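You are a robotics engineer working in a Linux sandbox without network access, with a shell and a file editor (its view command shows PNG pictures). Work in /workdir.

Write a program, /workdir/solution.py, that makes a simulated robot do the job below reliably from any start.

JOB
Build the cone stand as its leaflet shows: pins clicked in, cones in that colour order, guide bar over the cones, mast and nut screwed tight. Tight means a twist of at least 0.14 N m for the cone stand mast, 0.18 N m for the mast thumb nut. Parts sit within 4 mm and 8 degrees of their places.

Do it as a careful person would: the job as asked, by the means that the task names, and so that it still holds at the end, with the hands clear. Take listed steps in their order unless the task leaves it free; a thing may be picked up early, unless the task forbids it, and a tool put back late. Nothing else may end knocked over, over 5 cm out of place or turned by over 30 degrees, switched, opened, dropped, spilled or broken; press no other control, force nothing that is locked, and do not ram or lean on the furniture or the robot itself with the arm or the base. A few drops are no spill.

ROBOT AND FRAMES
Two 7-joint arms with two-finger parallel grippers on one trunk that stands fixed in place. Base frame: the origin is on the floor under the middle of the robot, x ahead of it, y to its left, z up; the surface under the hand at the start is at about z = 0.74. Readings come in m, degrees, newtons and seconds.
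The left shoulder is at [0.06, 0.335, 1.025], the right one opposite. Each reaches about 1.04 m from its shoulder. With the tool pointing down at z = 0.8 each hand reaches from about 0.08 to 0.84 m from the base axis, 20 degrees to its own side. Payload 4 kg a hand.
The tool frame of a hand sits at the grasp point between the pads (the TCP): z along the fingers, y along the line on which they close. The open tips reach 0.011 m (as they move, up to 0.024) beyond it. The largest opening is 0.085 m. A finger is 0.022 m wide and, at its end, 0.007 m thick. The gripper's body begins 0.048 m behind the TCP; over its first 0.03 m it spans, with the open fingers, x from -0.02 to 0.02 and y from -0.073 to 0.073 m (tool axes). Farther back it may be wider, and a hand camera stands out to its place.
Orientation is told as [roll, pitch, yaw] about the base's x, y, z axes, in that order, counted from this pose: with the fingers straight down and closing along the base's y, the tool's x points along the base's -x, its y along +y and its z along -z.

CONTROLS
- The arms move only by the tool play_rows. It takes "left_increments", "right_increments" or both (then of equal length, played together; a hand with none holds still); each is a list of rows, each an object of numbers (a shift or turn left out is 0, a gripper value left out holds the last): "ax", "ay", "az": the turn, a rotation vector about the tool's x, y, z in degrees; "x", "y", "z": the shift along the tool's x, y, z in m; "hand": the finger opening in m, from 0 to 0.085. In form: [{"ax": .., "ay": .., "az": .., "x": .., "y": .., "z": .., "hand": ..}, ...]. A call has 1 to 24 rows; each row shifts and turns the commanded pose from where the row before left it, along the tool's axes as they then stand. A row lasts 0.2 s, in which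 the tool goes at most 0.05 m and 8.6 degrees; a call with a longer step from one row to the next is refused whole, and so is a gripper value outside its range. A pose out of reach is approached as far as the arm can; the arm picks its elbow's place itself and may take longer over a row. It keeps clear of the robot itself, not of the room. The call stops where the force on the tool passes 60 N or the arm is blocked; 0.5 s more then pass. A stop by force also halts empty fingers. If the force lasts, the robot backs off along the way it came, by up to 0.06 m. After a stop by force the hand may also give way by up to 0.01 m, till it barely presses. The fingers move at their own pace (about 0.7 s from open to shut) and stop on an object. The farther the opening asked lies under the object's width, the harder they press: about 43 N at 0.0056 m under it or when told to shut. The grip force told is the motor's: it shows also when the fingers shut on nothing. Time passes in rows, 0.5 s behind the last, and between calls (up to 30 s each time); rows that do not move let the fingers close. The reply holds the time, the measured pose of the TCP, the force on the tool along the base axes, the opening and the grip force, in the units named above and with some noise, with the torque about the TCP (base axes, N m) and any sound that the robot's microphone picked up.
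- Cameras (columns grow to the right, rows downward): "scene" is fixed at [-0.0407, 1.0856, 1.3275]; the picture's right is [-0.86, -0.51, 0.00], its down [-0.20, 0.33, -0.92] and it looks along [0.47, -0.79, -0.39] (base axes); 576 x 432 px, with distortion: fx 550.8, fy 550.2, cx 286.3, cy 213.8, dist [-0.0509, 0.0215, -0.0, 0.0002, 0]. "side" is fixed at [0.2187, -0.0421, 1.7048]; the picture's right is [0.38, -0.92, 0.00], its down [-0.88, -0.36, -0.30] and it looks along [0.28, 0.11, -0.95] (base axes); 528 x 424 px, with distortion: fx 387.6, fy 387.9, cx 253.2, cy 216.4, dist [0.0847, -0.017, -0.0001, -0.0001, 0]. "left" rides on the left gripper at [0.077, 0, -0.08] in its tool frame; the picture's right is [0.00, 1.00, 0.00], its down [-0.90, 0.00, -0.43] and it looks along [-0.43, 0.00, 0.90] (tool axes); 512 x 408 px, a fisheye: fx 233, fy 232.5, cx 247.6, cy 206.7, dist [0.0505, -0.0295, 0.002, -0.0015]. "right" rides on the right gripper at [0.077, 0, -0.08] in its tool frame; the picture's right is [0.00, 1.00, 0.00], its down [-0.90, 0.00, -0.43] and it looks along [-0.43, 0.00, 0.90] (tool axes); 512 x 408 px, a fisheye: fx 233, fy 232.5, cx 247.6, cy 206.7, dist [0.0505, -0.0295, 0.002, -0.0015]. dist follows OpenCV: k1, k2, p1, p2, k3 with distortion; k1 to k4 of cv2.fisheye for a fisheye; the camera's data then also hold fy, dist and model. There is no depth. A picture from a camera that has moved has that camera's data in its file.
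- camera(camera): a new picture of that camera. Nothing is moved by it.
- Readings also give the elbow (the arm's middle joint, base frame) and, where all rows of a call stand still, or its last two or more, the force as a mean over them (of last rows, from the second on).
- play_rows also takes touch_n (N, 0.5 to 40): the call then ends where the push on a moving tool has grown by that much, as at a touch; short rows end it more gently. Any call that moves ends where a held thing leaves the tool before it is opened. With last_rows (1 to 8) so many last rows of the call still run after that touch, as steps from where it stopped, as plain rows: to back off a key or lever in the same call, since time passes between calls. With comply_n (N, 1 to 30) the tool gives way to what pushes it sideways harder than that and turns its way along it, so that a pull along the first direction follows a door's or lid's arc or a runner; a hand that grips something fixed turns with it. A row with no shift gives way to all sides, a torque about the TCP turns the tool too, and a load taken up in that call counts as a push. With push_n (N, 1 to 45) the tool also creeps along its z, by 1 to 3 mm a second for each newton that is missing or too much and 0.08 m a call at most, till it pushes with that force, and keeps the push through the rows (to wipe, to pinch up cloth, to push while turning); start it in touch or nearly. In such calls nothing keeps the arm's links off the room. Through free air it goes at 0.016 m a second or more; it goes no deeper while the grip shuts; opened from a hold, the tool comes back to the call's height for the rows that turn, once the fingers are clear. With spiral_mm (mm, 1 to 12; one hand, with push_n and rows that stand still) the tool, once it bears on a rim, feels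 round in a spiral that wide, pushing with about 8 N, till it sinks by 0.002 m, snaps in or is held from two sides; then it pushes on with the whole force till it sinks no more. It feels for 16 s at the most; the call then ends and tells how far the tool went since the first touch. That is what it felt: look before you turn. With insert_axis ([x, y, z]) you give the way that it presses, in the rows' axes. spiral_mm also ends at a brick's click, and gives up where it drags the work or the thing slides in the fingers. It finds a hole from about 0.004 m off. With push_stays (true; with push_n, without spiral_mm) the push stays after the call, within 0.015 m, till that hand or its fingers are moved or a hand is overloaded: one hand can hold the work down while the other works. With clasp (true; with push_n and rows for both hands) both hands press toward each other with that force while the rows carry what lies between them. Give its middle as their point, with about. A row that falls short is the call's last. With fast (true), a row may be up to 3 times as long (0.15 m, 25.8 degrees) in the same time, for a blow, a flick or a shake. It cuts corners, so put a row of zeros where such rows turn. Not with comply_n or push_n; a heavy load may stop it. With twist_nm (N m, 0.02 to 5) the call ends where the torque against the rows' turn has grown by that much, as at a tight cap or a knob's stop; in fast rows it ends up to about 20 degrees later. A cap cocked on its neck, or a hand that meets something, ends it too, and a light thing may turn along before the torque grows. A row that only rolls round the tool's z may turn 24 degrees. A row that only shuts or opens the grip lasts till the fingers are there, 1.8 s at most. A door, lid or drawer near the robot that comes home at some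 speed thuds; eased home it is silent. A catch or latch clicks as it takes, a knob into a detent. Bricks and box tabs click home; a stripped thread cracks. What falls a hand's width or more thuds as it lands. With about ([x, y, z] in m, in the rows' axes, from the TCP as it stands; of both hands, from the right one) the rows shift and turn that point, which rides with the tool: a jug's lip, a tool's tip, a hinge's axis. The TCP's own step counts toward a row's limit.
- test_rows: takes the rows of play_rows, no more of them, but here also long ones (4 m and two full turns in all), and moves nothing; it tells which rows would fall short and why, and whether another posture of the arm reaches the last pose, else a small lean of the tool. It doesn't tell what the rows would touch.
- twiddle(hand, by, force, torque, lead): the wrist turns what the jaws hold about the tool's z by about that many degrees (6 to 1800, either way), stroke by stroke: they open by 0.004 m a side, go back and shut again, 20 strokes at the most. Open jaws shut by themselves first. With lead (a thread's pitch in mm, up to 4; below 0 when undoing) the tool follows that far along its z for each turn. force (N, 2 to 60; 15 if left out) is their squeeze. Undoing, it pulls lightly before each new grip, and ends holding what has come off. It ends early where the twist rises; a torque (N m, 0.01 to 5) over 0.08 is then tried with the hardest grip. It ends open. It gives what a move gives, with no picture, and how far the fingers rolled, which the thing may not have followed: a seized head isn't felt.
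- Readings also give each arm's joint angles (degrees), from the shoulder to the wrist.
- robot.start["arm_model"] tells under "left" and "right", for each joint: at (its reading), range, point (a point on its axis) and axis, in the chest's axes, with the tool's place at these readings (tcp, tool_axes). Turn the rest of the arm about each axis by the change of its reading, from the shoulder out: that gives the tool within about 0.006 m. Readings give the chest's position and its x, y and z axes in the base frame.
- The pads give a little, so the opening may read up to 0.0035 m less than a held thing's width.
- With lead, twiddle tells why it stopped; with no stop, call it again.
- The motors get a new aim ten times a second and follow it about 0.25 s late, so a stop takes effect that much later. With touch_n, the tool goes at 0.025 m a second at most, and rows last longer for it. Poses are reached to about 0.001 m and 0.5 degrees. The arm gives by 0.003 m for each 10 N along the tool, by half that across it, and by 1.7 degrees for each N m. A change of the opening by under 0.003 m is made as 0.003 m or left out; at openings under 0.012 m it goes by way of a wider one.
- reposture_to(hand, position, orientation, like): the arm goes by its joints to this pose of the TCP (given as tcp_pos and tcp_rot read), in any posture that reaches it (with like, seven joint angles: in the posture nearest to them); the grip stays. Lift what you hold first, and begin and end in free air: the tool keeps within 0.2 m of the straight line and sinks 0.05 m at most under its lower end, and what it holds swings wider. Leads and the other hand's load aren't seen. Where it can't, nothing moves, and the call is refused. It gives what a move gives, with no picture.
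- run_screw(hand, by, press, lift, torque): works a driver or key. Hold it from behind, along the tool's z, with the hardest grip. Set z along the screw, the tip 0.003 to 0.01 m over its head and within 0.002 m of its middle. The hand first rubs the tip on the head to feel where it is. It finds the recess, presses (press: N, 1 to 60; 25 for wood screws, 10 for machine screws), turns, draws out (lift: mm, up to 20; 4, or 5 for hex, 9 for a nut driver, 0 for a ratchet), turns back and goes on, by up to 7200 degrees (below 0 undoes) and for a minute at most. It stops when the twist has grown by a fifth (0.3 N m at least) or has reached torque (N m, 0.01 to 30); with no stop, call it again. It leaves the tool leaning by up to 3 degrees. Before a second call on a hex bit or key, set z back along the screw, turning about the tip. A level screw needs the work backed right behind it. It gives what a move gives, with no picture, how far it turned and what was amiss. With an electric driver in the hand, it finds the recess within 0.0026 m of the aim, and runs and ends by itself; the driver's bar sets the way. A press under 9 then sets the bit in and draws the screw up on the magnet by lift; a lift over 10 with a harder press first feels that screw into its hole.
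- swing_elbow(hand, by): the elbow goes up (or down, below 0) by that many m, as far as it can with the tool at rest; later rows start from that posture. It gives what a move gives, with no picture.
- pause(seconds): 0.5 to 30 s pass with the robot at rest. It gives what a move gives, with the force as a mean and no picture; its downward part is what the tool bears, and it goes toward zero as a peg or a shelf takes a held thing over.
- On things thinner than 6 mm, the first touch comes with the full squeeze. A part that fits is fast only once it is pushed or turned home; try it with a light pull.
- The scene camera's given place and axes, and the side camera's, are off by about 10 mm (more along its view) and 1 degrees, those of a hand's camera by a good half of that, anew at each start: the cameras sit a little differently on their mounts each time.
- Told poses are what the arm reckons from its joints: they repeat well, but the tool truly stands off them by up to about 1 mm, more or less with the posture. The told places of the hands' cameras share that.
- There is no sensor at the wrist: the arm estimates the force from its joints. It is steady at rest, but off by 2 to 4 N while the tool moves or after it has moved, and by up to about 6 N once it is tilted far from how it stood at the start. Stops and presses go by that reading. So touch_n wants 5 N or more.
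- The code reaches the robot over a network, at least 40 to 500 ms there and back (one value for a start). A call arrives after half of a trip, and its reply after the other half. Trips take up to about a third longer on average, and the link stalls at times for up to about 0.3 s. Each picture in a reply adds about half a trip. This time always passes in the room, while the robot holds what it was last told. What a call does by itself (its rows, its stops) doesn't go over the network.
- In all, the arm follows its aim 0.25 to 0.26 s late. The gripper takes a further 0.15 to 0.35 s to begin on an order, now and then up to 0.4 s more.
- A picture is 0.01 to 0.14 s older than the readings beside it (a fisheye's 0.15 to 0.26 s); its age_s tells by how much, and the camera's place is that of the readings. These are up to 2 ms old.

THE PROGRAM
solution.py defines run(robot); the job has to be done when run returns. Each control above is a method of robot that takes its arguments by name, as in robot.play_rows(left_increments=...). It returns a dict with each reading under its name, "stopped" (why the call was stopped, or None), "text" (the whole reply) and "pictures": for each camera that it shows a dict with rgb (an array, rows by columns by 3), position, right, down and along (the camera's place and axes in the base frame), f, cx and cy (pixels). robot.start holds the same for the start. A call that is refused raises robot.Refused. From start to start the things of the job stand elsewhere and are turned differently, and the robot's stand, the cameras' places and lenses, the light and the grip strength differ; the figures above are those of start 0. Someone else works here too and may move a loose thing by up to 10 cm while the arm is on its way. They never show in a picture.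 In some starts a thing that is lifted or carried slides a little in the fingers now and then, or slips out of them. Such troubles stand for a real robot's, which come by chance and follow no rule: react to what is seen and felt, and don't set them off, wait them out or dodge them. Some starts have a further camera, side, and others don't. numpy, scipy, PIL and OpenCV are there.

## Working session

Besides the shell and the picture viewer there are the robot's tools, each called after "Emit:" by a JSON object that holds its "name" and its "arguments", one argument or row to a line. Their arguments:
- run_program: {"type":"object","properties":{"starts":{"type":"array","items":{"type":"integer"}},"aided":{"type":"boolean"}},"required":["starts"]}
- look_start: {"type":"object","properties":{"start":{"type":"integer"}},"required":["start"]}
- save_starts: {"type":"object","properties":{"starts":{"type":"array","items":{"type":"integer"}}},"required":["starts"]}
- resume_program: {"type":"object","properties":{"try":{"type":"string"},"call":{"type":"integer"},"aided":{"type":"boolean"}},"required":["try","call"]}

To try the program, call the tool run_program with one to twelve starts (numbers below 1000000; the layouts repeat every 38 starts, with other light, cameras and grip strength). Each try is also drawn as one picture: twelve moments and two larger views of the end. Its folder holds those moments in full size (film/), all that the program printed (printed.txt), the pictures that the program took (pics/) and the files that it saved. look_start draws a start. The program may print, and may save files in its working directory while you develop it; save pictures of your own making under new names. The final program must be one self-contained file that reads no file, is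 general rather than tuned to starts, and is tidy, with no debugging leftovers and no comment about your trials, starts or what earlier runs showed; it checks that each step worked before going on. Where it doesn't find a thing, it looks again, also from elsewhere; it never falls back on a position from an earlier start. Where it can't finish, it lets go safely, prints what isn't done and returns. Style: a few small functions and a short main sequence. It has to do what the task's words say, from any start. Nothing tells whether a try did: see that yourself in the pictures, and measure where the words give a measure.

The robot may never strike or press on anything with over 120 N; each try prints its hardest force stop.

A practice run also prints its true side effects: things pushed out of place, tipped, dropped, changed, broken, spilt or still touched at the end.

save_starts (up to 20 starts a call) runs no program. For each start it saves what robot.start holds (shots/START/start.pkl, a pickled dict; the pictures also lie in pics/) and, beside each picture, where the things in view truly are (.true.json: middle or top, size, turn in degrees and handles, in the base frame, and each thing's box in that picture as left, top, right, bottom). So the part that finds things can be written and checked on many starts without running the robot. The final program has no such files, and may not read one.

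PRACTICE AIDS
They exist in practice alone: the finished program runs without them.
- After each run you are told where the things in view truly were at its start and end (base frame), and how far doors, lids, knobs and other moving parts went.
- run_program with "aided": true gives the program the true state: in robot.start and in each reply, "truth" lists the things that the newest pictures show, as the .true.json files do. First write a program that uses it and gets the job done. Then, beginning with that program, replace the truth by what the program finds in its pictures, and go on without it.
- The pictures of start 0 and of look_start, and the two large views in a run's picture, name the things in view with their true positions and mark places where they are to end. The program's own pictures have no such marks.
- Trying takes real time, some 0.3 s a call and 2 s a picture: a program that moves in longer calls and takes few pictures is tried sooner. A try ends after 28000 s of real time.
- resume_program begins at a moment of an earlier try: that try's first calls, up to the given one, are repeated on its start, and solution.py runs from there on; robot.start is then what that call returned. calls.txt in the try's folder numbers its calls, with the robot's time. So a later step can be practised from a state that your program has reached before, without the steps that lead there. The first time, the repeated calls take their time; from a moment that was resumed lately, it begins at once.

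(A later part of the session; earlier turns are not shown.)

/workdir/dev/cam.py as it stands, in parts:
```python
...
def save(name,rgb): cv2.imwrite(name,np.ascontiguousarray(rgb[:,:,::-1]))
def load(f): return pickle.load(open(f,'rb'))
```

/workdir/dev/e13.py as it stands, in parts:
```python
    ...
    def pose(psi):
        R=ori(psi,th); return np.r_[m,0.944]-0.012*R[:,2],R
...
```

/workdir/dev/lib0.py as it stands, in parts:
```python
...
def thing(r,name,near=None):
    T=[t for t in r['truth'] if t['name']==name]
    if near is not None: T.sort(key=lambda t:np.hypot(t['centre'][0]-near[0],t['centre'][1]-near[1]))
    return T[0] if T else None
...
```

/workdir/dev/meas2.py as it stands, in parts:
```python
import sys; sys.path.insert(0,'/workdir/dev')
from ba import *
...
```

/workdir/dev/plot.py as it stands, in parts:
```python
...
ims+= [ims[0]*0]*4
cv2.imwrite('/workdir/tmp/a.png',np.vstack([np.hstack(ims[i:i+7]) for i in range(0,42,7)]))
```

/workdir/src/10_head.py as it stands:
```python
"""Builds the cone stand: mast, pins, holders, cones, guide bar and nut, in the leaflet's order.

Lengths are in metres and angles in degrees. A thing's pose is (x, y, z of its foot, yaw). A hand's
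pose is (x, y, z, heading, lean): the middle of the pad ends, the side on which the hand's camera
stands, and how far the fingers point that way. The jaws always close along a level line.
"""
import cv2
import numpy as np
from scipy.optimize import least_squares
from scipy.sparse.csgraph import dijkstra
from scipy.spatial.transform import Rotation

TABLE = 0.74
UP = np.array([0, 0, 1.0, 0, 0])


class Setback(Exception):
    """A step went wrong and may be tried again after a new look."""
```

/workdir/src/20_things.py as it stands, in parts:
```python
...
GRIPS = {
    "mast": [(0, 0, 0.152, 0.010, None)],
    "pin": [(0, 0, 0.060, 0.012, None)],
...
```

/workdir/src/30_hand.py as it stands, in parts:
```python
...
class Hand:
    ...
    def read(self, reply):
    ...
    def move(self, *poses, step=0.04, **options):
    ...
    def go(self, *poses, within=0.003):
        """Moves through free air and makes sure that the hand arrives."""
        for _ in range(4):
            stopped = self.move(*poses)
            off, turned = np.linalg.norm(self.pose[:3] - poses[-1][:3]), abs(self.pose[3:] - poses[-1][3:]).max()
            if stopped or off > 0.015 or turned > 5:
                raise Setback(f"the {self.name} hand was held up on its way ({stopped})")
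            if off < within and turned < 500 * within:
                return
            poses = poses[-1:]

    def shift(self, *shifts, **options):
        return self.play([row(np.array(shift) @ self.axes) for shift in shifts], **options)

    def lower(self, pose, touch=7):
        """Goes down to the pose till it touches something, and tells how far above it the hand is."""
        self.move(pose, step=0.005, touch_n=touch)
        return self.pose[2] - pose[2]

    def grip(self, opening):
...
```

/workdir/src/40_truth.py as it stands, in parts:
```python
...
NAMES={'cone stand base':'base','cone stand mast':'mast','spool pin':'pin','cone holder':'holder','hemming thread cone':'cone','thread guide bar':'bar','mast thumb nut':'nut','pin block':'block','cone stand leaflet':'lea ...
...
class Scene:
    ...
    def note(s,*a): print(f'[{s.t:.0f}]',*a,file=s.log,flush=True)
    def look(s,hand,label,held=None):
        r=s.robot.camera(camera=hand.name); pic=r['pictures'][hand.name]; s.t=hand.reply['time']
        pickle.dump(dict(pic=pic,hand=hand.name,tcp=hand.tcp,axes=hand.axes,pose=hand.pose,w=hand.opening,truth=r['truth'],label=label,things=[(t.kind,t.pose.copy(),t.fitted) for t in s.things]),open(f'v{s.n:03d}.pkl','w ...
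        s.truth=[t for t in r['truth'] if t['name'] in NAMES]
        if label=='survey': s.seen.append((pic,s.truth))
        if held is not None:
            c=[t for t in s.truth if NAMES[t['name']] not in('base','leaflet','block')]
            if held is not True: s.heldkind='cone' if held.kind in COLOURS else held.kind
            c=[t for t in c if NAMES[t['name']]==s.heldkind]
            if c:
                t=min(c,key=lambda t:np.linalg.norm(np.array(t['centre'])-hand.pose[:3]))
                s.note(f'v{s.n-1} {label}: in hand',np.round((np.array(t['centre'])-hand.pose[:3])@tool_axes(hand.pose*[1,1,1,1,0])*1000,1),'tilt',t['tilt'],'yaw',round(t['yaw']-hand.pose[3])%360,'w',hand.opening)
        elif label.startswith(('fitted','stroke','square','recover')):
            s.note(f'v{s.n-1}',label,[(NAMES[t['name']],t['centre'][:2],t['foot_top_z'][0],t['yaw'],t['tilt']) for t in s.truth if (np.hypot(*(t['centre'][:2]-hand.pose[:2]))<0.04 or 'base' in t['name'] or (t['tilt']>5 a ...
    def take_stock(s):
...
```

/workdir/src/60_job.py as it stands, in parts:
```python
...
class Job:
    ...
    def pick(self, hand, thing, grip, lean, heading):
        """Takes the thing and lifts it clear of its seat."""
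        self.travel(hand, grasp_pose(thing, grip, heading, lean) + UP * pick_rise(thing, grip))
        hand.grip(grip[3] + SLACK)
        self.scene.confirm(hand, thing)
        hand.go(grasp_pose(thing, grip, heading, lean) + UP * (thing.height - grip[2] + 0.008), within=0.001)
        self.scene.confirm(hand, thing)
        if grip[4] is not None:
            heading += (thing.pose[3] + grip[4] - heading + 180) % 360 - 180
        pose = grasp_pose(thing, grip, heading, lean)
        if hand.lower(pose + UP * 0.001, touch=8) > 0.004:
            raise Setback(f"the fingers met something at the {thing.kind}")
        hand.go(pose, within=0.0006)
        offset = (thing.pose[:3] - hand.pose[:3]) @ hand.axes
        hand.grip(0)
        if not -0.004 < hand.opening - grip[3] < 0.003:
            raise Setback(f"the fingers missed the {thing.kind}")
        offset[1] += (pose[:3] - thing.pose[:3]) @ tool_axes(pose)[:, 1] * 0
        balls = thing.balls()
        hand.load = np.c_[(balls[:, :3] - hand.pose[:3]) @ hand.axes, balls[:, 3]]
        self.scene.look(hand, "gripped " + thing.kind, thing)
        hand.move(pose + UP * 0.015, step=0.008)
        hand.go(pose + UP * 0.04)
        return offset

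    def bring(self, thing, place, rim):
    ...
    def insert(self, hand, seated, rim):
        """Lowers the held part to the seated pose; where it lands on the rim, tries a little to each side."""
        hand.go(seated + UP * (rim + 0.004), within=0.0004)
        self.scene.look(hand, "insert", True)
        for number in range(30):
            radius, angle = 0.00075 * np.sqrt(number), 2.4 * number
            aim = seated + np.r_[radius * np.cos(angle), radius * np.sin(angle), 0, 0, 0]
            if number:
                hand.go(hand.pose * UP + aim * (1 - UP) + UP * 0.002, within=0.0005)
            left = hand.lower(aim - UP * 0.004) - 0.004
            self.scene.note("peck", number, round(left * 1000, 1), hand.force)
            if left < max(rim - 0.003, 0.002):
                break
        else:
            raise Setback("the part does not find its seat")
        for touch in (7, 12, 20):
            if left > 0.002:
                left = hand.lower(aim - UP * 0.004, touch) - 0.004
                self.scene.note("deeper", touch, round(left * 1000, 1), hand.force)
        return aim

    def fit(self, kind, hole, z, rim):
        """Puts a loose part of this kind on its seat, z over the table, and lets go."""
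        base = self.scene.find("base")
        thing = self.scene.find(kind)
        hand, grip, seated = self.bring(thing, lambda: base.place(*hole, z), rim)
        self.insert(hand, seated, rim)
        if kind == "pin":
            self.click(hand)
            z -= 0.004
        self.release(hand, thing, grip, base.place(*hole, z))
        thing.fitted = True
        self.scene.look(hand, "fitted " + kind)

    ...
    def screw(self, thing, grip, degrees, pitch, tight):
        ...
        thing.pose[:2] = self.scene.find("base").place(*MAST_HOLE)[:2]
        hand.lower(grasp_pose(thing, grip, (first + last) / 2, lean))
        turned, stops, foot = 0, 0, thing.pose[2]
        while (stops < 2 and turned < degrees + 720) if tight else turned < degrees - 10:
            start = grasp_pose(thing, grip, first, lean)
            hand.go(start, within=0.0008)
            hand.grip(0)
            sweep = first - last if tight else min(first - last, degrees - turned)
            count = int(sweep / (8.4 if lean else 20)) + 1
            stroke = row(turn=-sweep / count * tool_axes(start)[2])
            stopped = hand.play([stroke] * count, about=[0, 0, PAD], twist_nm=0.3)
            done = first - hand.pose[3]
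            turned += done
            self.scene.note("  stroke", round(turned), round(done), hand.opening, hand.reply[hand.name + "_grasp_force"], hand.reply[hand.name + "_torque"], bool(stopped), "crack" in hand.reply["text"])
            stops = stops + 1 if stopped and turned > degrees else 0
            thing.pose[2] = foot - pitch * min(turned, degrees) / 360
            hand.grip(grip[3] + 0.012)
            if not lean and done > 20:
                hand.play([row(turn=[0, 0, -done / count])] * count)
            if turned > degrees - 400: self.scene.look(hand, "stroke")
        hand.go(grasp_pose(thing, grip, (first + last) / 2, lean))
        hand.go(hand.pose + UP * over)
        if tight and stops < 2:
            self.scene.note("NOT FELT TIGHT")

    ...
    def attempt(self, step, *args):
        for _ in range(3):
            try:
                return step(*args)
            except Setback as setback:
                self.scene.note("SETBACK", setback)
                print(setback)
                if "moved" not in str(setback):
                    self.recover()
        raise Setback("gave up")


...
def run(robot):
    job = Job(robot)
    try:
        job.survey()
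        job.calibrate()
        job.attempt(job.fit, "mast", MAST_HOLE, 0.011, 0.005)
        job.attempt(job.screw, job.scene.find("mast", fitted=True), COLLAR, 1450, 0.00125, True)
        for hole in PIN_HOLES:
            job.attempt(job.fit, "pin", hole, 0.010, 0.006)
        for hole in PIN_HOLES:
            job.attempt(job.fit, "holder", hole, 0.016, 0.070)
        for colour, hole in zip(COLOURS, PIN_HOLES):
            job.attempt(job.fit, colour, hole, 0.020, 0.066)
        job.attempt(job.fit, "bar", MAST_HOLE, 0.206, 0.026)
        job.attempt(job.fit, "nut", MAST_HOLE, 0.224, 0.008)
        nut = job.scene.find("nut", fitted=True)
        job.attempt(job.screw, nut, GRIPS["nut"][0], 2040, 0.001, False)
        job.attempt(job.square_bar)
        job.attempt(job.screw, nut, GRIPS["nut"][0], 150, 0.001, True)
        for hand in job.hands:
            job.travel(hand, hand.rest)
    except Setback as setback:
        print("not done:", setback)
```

```bash
cd /workdir; ls runs | tail -2; cut -c1-210 runs/019*/log.txt | grep -v "confirm base" | head -230
```

```text
019_start0
019_start20
[27] [('base', [0.64, 0.242, 0.74, 173.0]), ('holder', [0.504, -0.136, 0.74, -121.0]), ('orange', [0.722, -0.131, 0.74, -26.0]), ('holder', [0.518, -0.015, 0.74, -178.0]), ('teal', [0.606, -0.113, 0.74, -156.0]
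[38] plan mast 2.2 left (0, 0, 0.152, 0.01, None) 25 -20.0 -20.0
[44] SETBACK the fingers missed the mast
[53] v14 recover [('base', [0.64, 0.242], 0.74, 173.0, 0), ('mast', [0.729, 0.085], 0.756, -86.0, 0)]
[53] plan mast 2.2 left (0, 0, 0.152, 0.01, None) 25 -20.0 -20.0
[65] v17 gripped mast: in hand [ 1.2 -0.3 53.3] tilt 0 yaw 294 w 0.0127
[72] v19 insert: in hand [ 0.7  0.4 53.5] tilt 0 yaw 294 w 0.0127
[72] peck 0 -0.3 [-4.9  1.6  0.5]
[75] v20 fitted mast [('base', [0.639, 0.241], 0.74, 174.0, 0), ('mast', [0.635, 0.204], 0.751, -88.0, 0)]
[75] strokes left 0 130.0 -150.0
[79]   stroke 280 280 0.0175 42.9 [-0.13, -0.18, -0.04] False False
[79]   stroke 561 281 0.0175 42.5 [-0.02, -0.2, -0.02] False False
[79]   stroke 841 280 0.0175 43.1 [-0.09, -0.26, -0.02] False False
[79]   stroke 1121 280 0.0173 43.1 [-0.16, -0.04, -0.05] False False
[137] v22 stroke [('base', [0.639, 0.241], 0.74, 174.0, 0), ('mast', [0.635, 0.204], 0.747, -125.0, 0)]
[137]   stroke 1401 280 0.0173 42.7 [0.0, -0.07, 0.03] False False
[151] v23 stroke [('base', [0.639, 0.241], 0.74, 174.0, 0), ('mast', [0.635, 0.204], 0.746, -45.0, 0)]
[151]   stroke 1431 30 0.0175 43.0 [0.05, 0.01, -0.25] True False
[160] v24 stroke [('base', [0.639, 0.241], 0.74, 174.0, 0), ('mast', [0.635, 0.204], 0.746, -76.0, 0)]
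[160]   stroke 1447 16 0.0175 42.6 [0.05, -0.1, -0.09] True False
[165] v25 stroke [('base', [0.639, 0.241], 0.74, 174.0, 0), ('mast', [0.635, 0.204], 0.746, -86.0, 0)]
[165]   stroke 1458 11 0.0175 43.0 [-0.19, 0.01, -0.11] True False
[170] v26 stroke [('base', [0.639, 0.241], 0.74, 174.0, 0), ('mast', [0.635, 0.204], 0.746, -83.0, 0)]
[170]   stroke 1470 12 0.0175 43.0 [-0.44, 0.01, -0.27] True False
[174] v27 stroke [('base', [0.639, 0.241], 0.74, 174.0, 0), ('mast', [0.635, 0.204], 0.746, -85.0, 0)]
[174] plan pin 0.0 left (0, 0, 0.06, 0.012, None) 0 -10.0 -10.0
[190] v30 gripped pin: in hand [-0.9 -0.4 31.8] tilt 0 yaw 284 w 0.0115
[199] v32 insert: in hand [-1.6  0.  31.6] tilt 0 yaw 284 w 0.0115
[199] peck 0 3.3 [-0.5  0.9  1.3]
[199] peck 1 2.5 [1.2 2.5 2. ]
[199] deeper 7 2.5 [0.6 4.2 8.3]
[199] deeper 12 1.6 [-2.   4.1 15.3]
[199]   press [ 0.5206 -0.1036 -0.9   ] [-2.6  3.9 18.5]
[199]   press [ 0.6449 -0.3866 -1.1999] [-2.7  4.4 21.3]
[199]   press [ 1.1031 -0.3182 -5.4995] [-0.1  3.1 19. ]
[213] v33 fitted pin [('base', [0.639, 0.241], 0.74, 174.0, 0), ('pin', [0.711, 0.256], 0.746, -87.0, 1)]
[213] plan pin 0.9 left (0, 0, 0.06, 0.012, None) 15 -10.0 -40.0
[224] v36 gripped pin: in hand [ 0.4 -0.6 34. ] tilt 0 yaw 284 w 0.0115
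[233] v38 insert: in hand [ 0.1 -0.7 33.8] tilt 1 yaw 284 w 0.0115
[233] peck 0 2.2 [-0.9  0.1 -1.5]
[233] deeper 7 2.2 [-2.7  1.5  7.2]
[233] deeper 12 1.5 [-3.9  2.3 14.8]
[233]   press [ 0.7853 -0.5243 -0.9779] [-3.9  1.5 18.1]
[233]   press [ 0.8279 -0.5678 -1.4611] [-2.8  0.7 20.2]
[233]   press [ 0.3164 -0.5879 -5.2378] [-0.7  0.1 19.9]
[243] v39 fitted pin [('base', [0.639, 0.241], 0.74, 174.0, 0), ('pin', [0.643, 0.262], 0.746, -117.0, 3)]
[243] plan pin 0.0 left (0, 0, 0.06, 0.012, None) 0 10.0 10.0
[258] v42 gripped pin: in hand [-0.6  0.2 30.6] tilt 0 yaw 263 w 0.012
[266] v44 insert: in hand [-1.  -0.1 30.3] tilt 0 yaw 263 w 0.012
[266] peck 0 5.3 [0.3 0.9 2.5]
[266] peck 1 2.7 [-2.2  0.6  0.8]
[266] deeper 7 2.7 [-1.8  0.6  1.9]
[266] deeper 12 2.0 [-2.2  0.4 11.8]
[266] deeper 20 0.4 [-3.2  1.1 18.9]
[266]   press [ 0.3 -0.2 -0.6] [-4.1  1.2 22.9]
[266]   press [ 1.1206 -0.0963 -1.1999] [-4.7  1.6 26.9]
[266]   press [ 1.1898  0.3735 -5.3993] [-1.7  1.7 22.4]
[282] v45 fitted pin [('base', [0.639, 0.241], 0.74, 174.0, 0), ('pin', [0.572, 0.271], 0.746, -88.0, 0)]
[282] plan holder 1.2 left (0, 0, 0.024, 0.025, None) 0 -20.0 -20.0
[292] v48 gripped holder: in hand [ 0.   0.1 11.9] tilt 0 yaw 51 w 0.026
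[302] v50 insert: in hand [-0.1  0.1 11.8] tilt 0 yaw 51 w 0.026
[302] peck 0 -0.4 [-2.1  0.8  2.7]
[308] v51 fitted holder [('base', [0.639, 0.241], 0.74, 174.0, 0), ('holder', [0.711, 0.255], 0.756, 31.0, 0), ('pin', [0.711, 0.255], 0.746, -87.0, 0)]
[308] plan holder 2.7 left (0, 0, 0.024, 0.025, None) 25 -30.0 -30.0
[320] v54 gripped holder: in hand [-0.8 -0.9 15.4] tilt 0 yaw 212 w 0.0253
[330] v56 insert: in hand [-1.1 -0.8 16.4] tilt 0 yaw 212 w 0.0253
[330] peck 0 0.1 [ 1.6 -1.5  3.3]
[336] v57 fitted holder [('base', [0.639, 0.241], 0.74, 174.0, 0), ('holder', [0.641, 0.264], 0.756, -178.0, 0), ('pin', [0.641, 0.264], 0.746, -116.0, 1)]
[336] plan holder 1.2 left (0, 0, 0.024, 0.025, None) 0 10.0 10.0
[346] v60 gripped holder: in hand [ 0.2 -0.1 13. ] tilt 0 yaw 229 w 0.026
[346] SETBACK the part slipped out of the fingers
[351] v61 recover [('base', [0.639, 0.241], 0.74, 174.0, 0), ('holder', [0.507, -0.124], 0.74, -132.0, 0)]
[351] plan holder 1.2 left (0, 0, 0.024, 0.025, None) 0 10.0 10.0
[354] MOVED holder [   0.504   -0.136    0.74  -121.   ] [   0.507   -0.124    0.74  -132.   ] hand [ 0.5044 -0.1361  0.8809  9.8    -0.    ] target holder
[354] SETBACK something was moved
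[354] plan holder 1.2 left (0, 0, 0.024, 0.025, None) 0 10.0 10.0
[361] v65 gripped holder: in hand [ 0.2 -0.7 11.4] tilt 0 yaw 218 w 0.0248
[370] v67 insert: in hand [-0.5 -0.1  8.4] tilt 0 yaw 216 w 0.0248
[370] peck 0 -1.9 [2.6 3.4 3.3]
[376] v68 fitted holder [('base', [0.639, 0.241], 0.74, 174.0, 0), ('holder', [0.572, 0.271], 0.756, -134.0, 0), ('pin', [0.572, 0.271], 0.746, -88.0, 1)]
[376] plan orange 1.3 left (0, 0, 0.0835, 0.022, None) 25 -60.0 -60.0
[387] v71 gripped orange: in hand [-0.3 -1.5 51.7] tilt 2 yaw 33 w 0.0213
[396] v73 insert: in hand [-0.7 -0.8 52. ] tilt 1 yaw 34 w 0.0213
[396] peck 0 4.2 [-1.3  0.   2.3]
[396] deeper 7 4.1 [-0.5 -0.8  1.9]
[396] deeper 12 3.9 [-2.3  0.8 11.6]
[396] deeper 20 3.7 [-3.3  2.6 19.9]
[396] SETBACK the left hand was held up on its way (None)
[407] v74 recover [('base', [0.639, 0.241], 0.74, 174.0, 0), ('cone', [0.712, 0.256], 0.761, -26.0, 0), ('holder', [0.712, 0.256], 0.756, 31.0, 0), ('pin', [0.711, 0.256], 0.746, -87.0, 0)]
[407] plan orange 0.0 left (0, 0, 0.0835, 0.022, None) 0 -10.0 -10.0
[417] v77 gripped orange: in hand [-1.  -0.  49.2] tilt 0 yaw 344 w 0.022
[423] v79 insert: in hand [-1.8 -0.6 48.8] tilt 0 yaw 344 w 0.022
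[423] peck 0 4.8 [-0.9 -0.2  1.2]
[423] deeper 7 4.8 [-1.4  0.   1.1]
[423] deeper 12 4.8 [-1.2 -0.2  1.4]
[423] deeper 20 4.8 [-3.1  0.4 12.3]
[433] v80 fitted orange [('base', [0.639, 0.241], 0.74, 174.0, 0), ('cone', [0.71, 0.256], 0.761, -26.0, 0), ('holder', [0.711, 0.256], 0.756, 31.0, 0), ('pin', [0.711, 0.256], 0.746, -87.0, 1)]
[433] plan teal 0.5 left (0, 0, 0.0835, 0.022, None) 15 -50.0 -50.0
[440] SETBACK the fingers missed the teal
[449] v83 recover [('base', [0.639, 0.241], 0.74, 174.0, 0), ('cone', [0.606, -0.113], 0.74, -155.0, 0)]
[449] plan teal 0.5 left (0, 0, 0.0835, 0.022, None) 15 -50.0 -50.0
[459] v86 gripped teal: in hand [ 0.4 -0.8 50.5] tilt 1 yaw 255 w 0.0213
[467] v88 insert: in hand [-0.4 -0.2 50.8] tilt 0 yaw 255 w 0.0213
[467] peck 0 3.4 [-0.3  1.8  1. ]
[467] deeper 7 3.6 [-0.2  0.5 -0.4]
[467] deeper 12 3.5 [-2.9  0.1  9.6]
[467] deeper 20 3.5 [-5.7  1.2 21.3]
[467] SETBACK the left hand was held up on its way (None)
[479] v89 recover [('base', [0.639, 0.241], 0.74, 174.0, 0), ('holder', [0.641, 0.263], 0.756, -178.0, 0), ('cone', [0.642, 0.263], 0.761, -156.0, 0), ('pin', [0.641, 0.264], 0.746, -116.0, 1)]
[479] plan teal 0.5 left (0, 0, 0.0835, 0.022, None) 15 -50.0 -50.0
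[489] v92 gripped teal: in hand [ 0.9 -0.6 50.9] tilt 0 yaw 255 w 0.0213
[495] v94 insert: in hand [ 1.1 -0.4 50.5] tilt 0 yaw 255 w 0.0213
[495] peck 0 4.2 [-1.7  0.4  2.4]
[495] deeper 7 4.0 [-2.5  0.3  2.1]
[495] deeper 12 3.9 [-1.3  0.3  1.2]
[495] deeper 20 3.8 [-4.2  1.8 13.2]
[506] v95 fitted teal [('base', [0.639, 0.241], 0.74, 174.0, 0), ('holder', [0.642, 0.263], 0.756, -178.0, 0), ('cone', [0.642, 0.263], 0.761, -156.0, 0), ('pin', [0.642, 0.263], 0.746, -117.0, 0)]
[506] plan pink 0.0 left (0, 0, 0.0835, 0.022, None) 0 -10.0 -10.0
[511] SETBACK the fingers missed the pink
[519] v98 recover [('base', [0.639, 0.241], 0.74, 174.0, 0), ('cone', [0.392, -0.048], 0.74, -34.0, 0)]
[519] plan pink 0.0 left (0, 0, 0.0835, 0.022, None) 0 -10.0 -10.0
[529] v101 gripped pink: in hand [-0.6 -0.1 48.3] tilt 0 yaw 336 w 0.0215
[538] v103 insert: in hand [-1.6 -0.7 47.9] tilt 1 yaw 336 w 0.0215
[538] peck 0 3.9 [-0.2  1.7  2.5]
[538] deeper 7 3.9 [-0.2  2.1  2.1]
[538] deeper 12 3.9 [-0.1  2.3  1.8]
[538] deeper 20 4.1 [-3.2  3.2 15.3]
[548] v104 fitted pink [('base', [0.639, 0.241], 0.74, 174.0, 0), ('holder', [0.572, 0.271], 0.756, -134.0, 0), ('cone', [0.571, 0.27], 0.761, -35.0, 0), ('pin', [0.572, 0.271], 0.746, -88.0, 1)]
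[548] plan bar 1.6 left (0, -0.031, 0.001, 0.012, 90) 0 83.0 -96.0
[560] v107 gripped bar: in hand [ 1.1 -0.2  6.6] tilt 0 yaw 270 w 0.012
[572] v109 insert: in hand [ 0.2 -0.2  6.3] tilt 1 yaw 270 w 0.012
[572] peck 0 0.6 [-0.3  2.1  2.1]
[576] v110 fitted bar [('base', [0.639, 0.241], 0.74, 174.0, 0), ('holder', [0.642, 0.263], 0.756, -178.0, 0), ('cone', [0.642, 0.263], 0.761, -156.0, 0), ('bar', [0.638, 0.232], 0.939, 173.0, 6), ('mast', [0.6
[576] plan nut 1.3 left (0, 0, 0.0015, 0.025, None) 0 -70.0 -70.0
[588] v113 gripped nut: in hand [ 0.2 -0.7  4. ] tilt 0 yaw 144 w 0.0248
[596] v115 insert: in hand [-0.1  0.   4.9] tilt 0 yaw 145 w 0.0248
[596] peck 0 -0.3 [0.6 2.7 3.7]
[600] v116 fitted nut [('base', [0.639, 0.241], 0.74, 174.0, 0), ('bar', [0.638, 0.232], 0.939, 173.0, 7), ('mast', [0.635, 0.204], 0.746, -85.0, 0), ('nut', [0.635, 0.204], 0.964, 75.0, 0)]
[600] strokes left 0 130.0 -150.0
[604]   stroke 280 280 0.026 42.4 [-0.16, 0.09, 0.02] False False
[604]   stroke 561 281 0.0255 43.0 [0.08, -0.07, -0.11] False False
[604]   stroke 841 280 0.0248 42.2 [0.04, -0.22, -0.03] False False
[604]   stroke 1121 280 0.0253 43.0 [0.01, -0.18, 0.02] False False
[604]   stroke 1402 280 0.0255 42.8 [0.01, -0.04, 0.02] False False
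[604]   stroke 1682 280 0.026 42.5 [-0.19, -0.17, -0.02] False False
[695] v118 stroke [('base', [0.639, 0.241], 0.74, 174.0, 0), ('bar', [0.644, 0.231], 0.941, 161.0, 4), ('mast', [0.635, 0.204], 0.746, -85.0, 0), ('nut', [0.635, 0.204], 0.959, -167.0, 0)]
[695]   stroke 1962 280 0.0253 42.8 [-0.01, -0.19, -0.02] False False
[710] v119 stroke [('base', [0.639, 0.241], 0.74, 174.0, 0), ('bar', [0.645, 0.231], 0.944, 160.0, 2), ('mast', [0.635, 0.204], 0.746, -85.0, 0), ('nut', [0.635, 0.204], 0.959, -85.0, 0)]
[710]   stroke 2040 78 0.0248 42.8 [0.0, -0.05, 0.08] False False
[719] v120 stroke [('base', [0.639, 0.241], 0.74, 174.0, 0), ('bar', [0.645, 0.231], 0.945, 159.0, 1), ('mast', [0.635, 0.204], 0.746, -85.0, 0), ('nut', [0.635, 0.204], 0.958, -163.0, 0)]
[719] square left (0.03, -0.06, 0.001, 0.016, 180) [ 0.6114  0.2655  0.9605 -6.     15.    ]
[727] v121 square [('base', [0.639, 0.241], 0.74, 174.0, 0), ('holder', [0.642, 0.263], 0.756, -178.0, 0), ('cone', [0.642, 0.263], 0.761, -156.0, 0), ('pin', [0.642, 0.263], 0.746, -117.0, 0)]
[737] v122 squared [('base', [0.639, 0.241], 0.74, 174.0, 0), ('holder', [0.642, 0.263], 0.756, -178.0, 0), ('cone', [0.642, 0.262], 0.761, -156.0, 0), ('pin', [0.642, 0.263], 0.746, -117.0, 0)]
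[737] strokes left 0 130.0 -150.0
[740]   stroke 142 142 0.0248 42.7 [-0.44, 0.05, -0.18] True False
[755] v124 stroke [('base', [0.639, 0.241], 0.74, 174.0, 0), ('bar', [0.637, 0.232], 0.946, 177.0, 0), ('mast', [0.635, 0.204], 0.746, -80.0, 0), ('nut', [0.635, 0.204], 0.958, 61.0, 0)]
[755]   stroke 152 10 0.0248 42.2 [-0.25, 0.02, -0.28] True False
[760] v125 stroke [('base', [0.639, 0.241], 0.74, 174.0, 0), ('bar', [0.639, 0.232], 0.946, 173.0, 0), ('mast', [0.635, 0.204], 0.746, -83.0, 0), ('nut', [0.635, 0.204], 0.958, 50.0, 0)]
[760]   stroke 165 14 0.0248 42.9 [0.06, 0.28, -0.1] True False
[765] v126 stroke [('base', [0.639, 0.241], 0.74, 174.0, 0), ('bar', [0.639, 0.232], 0.946, 173.0, 0), ('mast', [0.635, 0.204], 0.746, -84.0, 0), ('nut', [0.635, 0.204], 0.958, 45.0, 0)]
[33] [('base', [0.759, 0.283, 0.74, -94.0]), ('holder', [0.518, 0.076, 0.74, 9.0]), ('orange', [0.392, -0.015, 0.74, -105.0]), ('holder', [0.722, -0.011, 0.74, 110.0]), ('teal', [0.594, 0.02, 0.74, -177.0]), ('
[46] plan mast 2.2 left (0, 0, 0.152, 0.01, None) 25 -10.0 -10.0
[61] v14 gripped mast: in hand [ 0.9 -1.2 53.4] tilt 0 yaw 282 w 0.0115
[69] v16 insert: in hand [ 5.3 -1.7 58. ] tilt 4 yaw 283 w 0.0096
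[69] peck 0 -4.7 [ 1.8 -1.3 20.5]
[69] SETBACK the left hand was held up on its way (None)
[75] v17 recover [('base', [0.759, 0.283], 0.74, -94.0, 0), ('mast', [0.842, 0.167], 0.732, -178.0, 91)]
[75] plan mast 2.2 left (0, 0, 0.152, 0.01, None) 25 0.0 0.0
[79] MOVED mast [  0.7974   0.2803   0.751  -94.    ] [   0.842    0.167    0.732 -178.   ] hand [ 0.7975  0.2806  1.0078  0.1579 24.9   ] target mast
[79] SETBACK mast lies
[79] plan mast 2.2 left (0, 0, 0.152, 0.01, None) 25 -10.0 -10.0
[84] SETBACK mast lies
[87] v20 recover [('base', [0.759, 0.283], 0.74, -94.0, 0), ('mast', [0.842, 0.167], 0.732, -178.0, 91)]
```

```bash
cd /workdir; cat > dev/show.py <<'EOF'
import sys; sys.path.insert(0,'/workdir/dev')
from cam import *
import glob
# show.py cols scale RUN:n,n,n RUN:n ...   (RUN = e.g. 019_start0)
cols=int(sys.argv[1]); sc=float(sys.argv[2]); ims=[]
for spec in sys.argv[3:]:
    run,ns=spec.split(':')
    for n in ns.split(','):
        v=load(f'/workdir/runs/{run}/'+(f'v{int(n):03d}' if n.isdigit() else n)+'.pkl'); im=v['pic']['rgb']
        im=cv2.resize(im,None,fx=sc,fy=sc,interpolation=cv2.INTER_CUBIC)
        im=(255*(im/255.)**0.75).astype(np.uint8)
        cv2.putText(im,f"{run.split('start')[1]}:{n} {v.get('label','')}",(3,14),0,0.5,(255,255,0),1); ims.append(im)
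while len(ims)%cols: ims.append(ims[0]*0)
save('/workdir/tmp/a.png',np.vstack([np.hstack(ims[i:i+cols]) for i in range(0,len(ims),cols)]))
EOF
python dev/show.py 4 0.95 019_start20:14,15,16 019_start0:19,30,32,38,50,56,73,103,115
```

```text
(no output)
```

View /workdir/tmp/a.png

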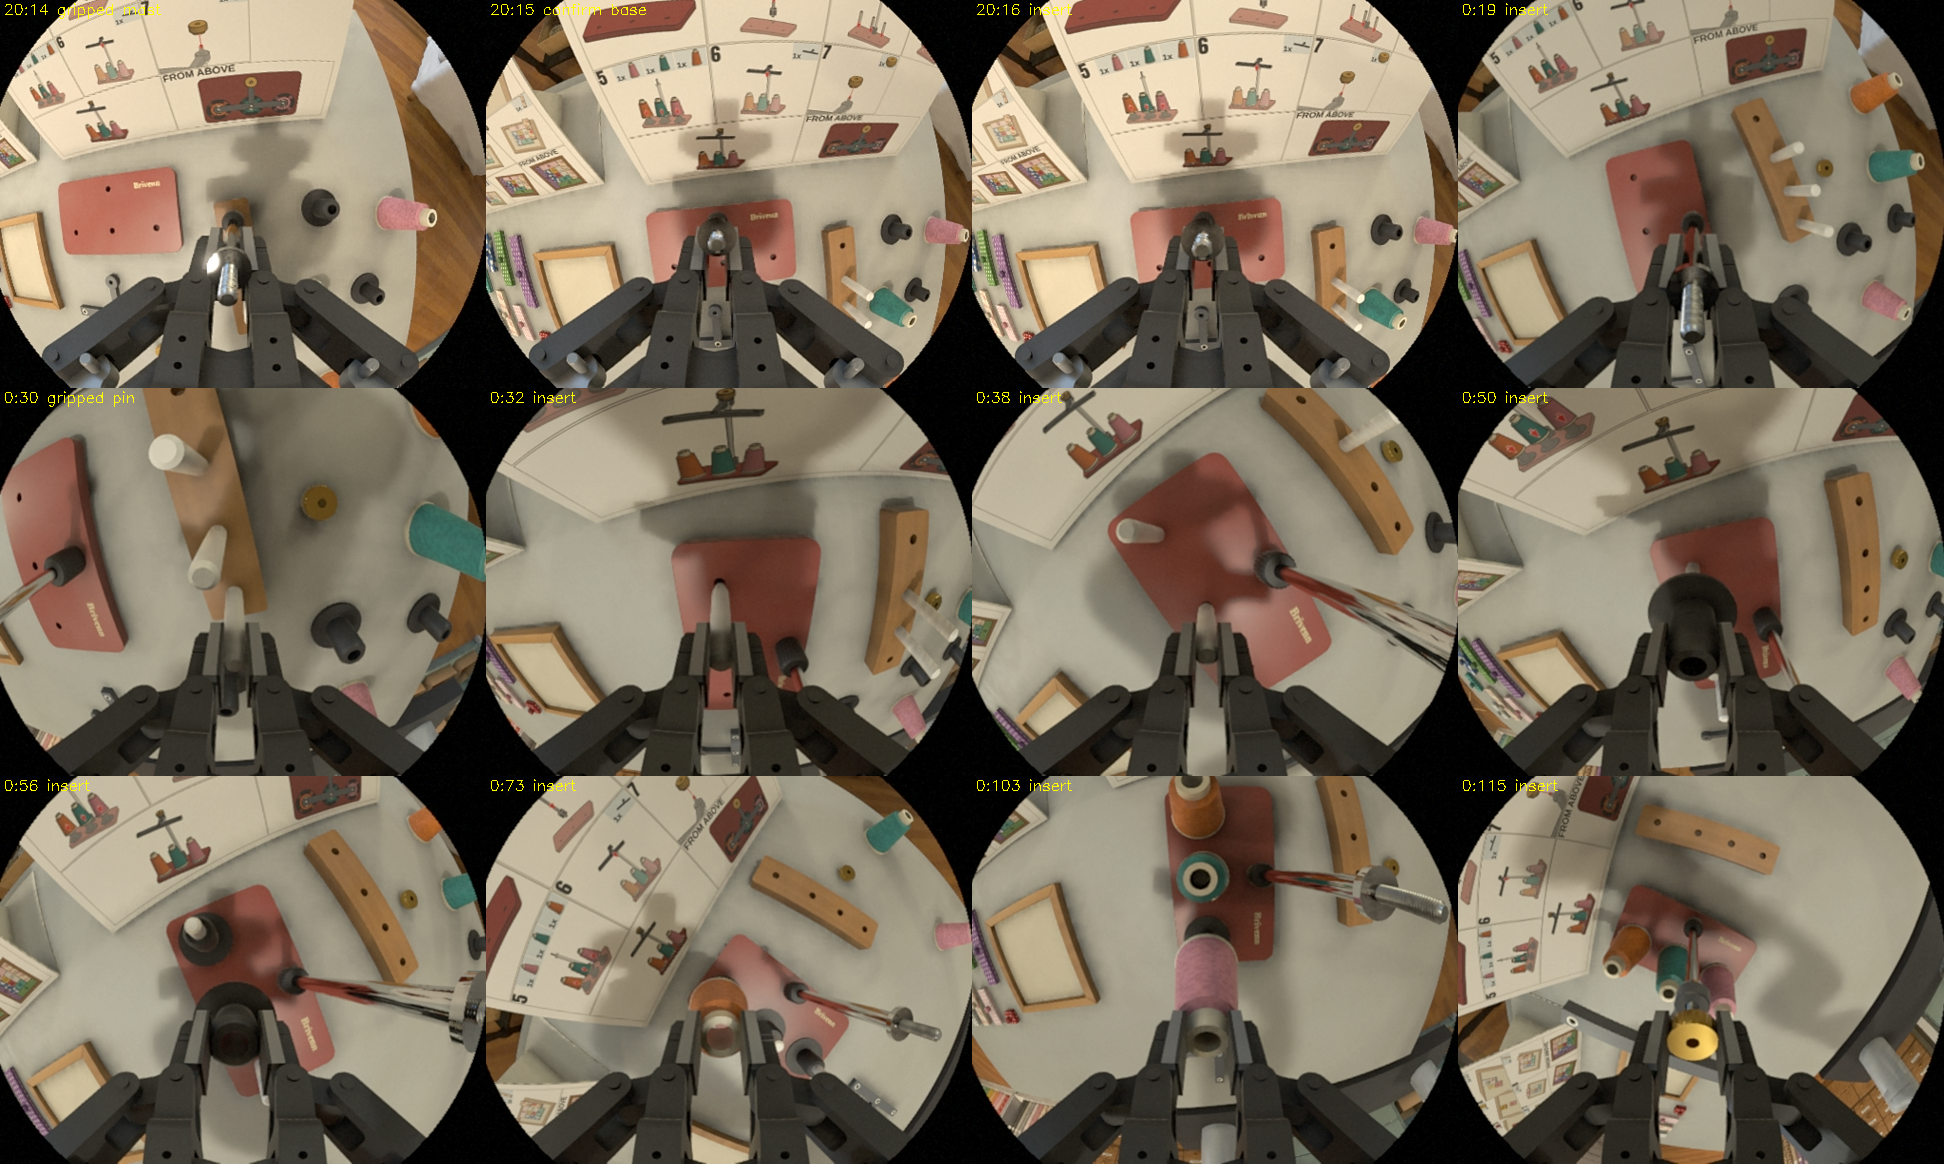

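```bash
cd /workdir; python - <<'EOF'
import re
def sub(f,a,b,n=1):
    s=open(f).read(); assert a in s,(f,a); open(f,'w').write(s.replace(a,b))
sub('src/20_things.py','"mast": [(0, 0, 0.152','"mast": [(0, 0, 0.122')
sub('src/20_things.py','0.0835, 0.022','0.088, 0.022')
sub('src/30_hand.py','''        self.move(pose, step=0.005, touch_n=touch)
        return self.pose[2] - pose[2]
''','''        stopped = self.move(pose, step=0.005, touch_n=touch)
        left = self.pose[2] - pose[2]
        if left > 0.0015 and not stopped:
            self.shift(UP[:3] * left)
        return left
''')
sub('src/60_job.py','''raise Setback(f"the fingers missed the {thing.kind}")''','''raise Setback(f"the fingers missed the {thing.kind} {hand.opening}")''')
sub('src/60_job.py','''        for touch in (7, 12, 20):
            if left > 0.002:
                left = hand.lower(aim - UP * 0.004, touch) - 0.004
''','''        for touch in (8, 12):
            if left > 0.002:
                left = hand.lower(aim - UP * 0.009, touch) - 0.009
''')
sub('src/60_job.py','if left < max(rim - 0.003, 0.002):','if left < max(rim - 0.003, rim / 2):')
sub('src/60_job.py','z -= 0.004','z = 0.006')
sub('src/60_job.py','"pin", hole, 0.010, 0.006','"pin", hole, 0.0125, 0.0035')
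sub('src/60_job.py','colour, hole, 0.020, 0.066','colour, hole, 0.021, 0.065')
sub('src/60_job.py','''            count = int(sweep / (8.4 if lean else 20)) + 1
''','''            if tight:
                sweep = min(sweep, max(degrees - 50 - turned, 60))
            count = int(sweep / (5 if tight and turned > degrees - 60 else 8.4 if lean else 20)) + 1
''')
sub('src/60_job.py','''        self.scene.look(hand, "insert", True)
''','''        self.scene.look(hand, "insert", True)
''')
sub('src/60_job.py','''        hand.go(pose + UP * 0.04)
''','''        hand.go(pose + UP * 0.04)
        self.scene.look(hand, "lifted " + thing.kind, thing)
''')
sub('src/60_job.py','if turned > degrees - 400: self.scene.look(hand, "stroke")','if turned > degrees - 60: self.scene.look(hand, "stroke")')
sub('src/60_job.py','''                print(setback)
''','')
sub('src/60_job.py','for _ in range(3):\n            try:','for _ in range(4):\n            try:')
sub('src/40_truth.py',"s.note(f'v{s.n-1} {label}: in hand'","s.note(f'v{s.n-1} {label}: hand'")
sub('src/40_truth.py',"""        elif label.startswith(('fitted','stroke','square','recover')):
            s.note(f'v{s.n-1}',label,[(NAMES[t['name']],t['centre'][:2],t['foot_top_z'][0],t['yaw'],t['tilt']) for t in s.truth if (np.hypot(*(t['centre'][:2]-hand.pose[:2]))<0.04 or 'base' in t['name'] or (t['tilt']>5 and 'leaf' not in t['name']))])""",
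"""        elif label.startswith(('fitted','stroke','square','recover')):
            s.note(f'v{s.n-1}',label,' '.join(f"{NAMES[t['name']]}({t['centre'][0]},{t['centre'][1]},{t['foot_top_z'][0]} y{t['yaw']:.0f} t{t['tilt']})" for t in s.truth if (np.hypot(*(t['centre'][:2]-hand.pose[:2]))<0.05 or 'base' in t['name'] or (t['tilt']>5 and 'leaf' not in t['name']))))""")
EOF
cat src/10_head.py src/20_things.py src/30_hand.py src/40_truth.py src/50_plan.py src/60_job.py > solution.py; python dev/plantest.py 20 15
```

```text
20 mas:l35/3/2 [25:110] pin:l0/0/2 pin:l25/2/2 pin:l0/0/2 hol:l0/1/3 hol:l25/3/3 hol:l15/2/2 ora:l15/0/2 tea:l15/1/2 pin:l25/1/2 bar:l15/1/2 nut:l15/2/2 [25:90] 9s
15 mas:r35/3/2 [0:280] pin:l15/1/1 pin:l25/2/3 pin:l25/1/3 hol:l15/2/3 hol:l25/3/2 hol:r35/8/3 ora:l15/1/2 tea:l45/5/3 pin:l0/0/3 bar:l15/2/2 nut:r25/2/2 [10:160] 14s
```

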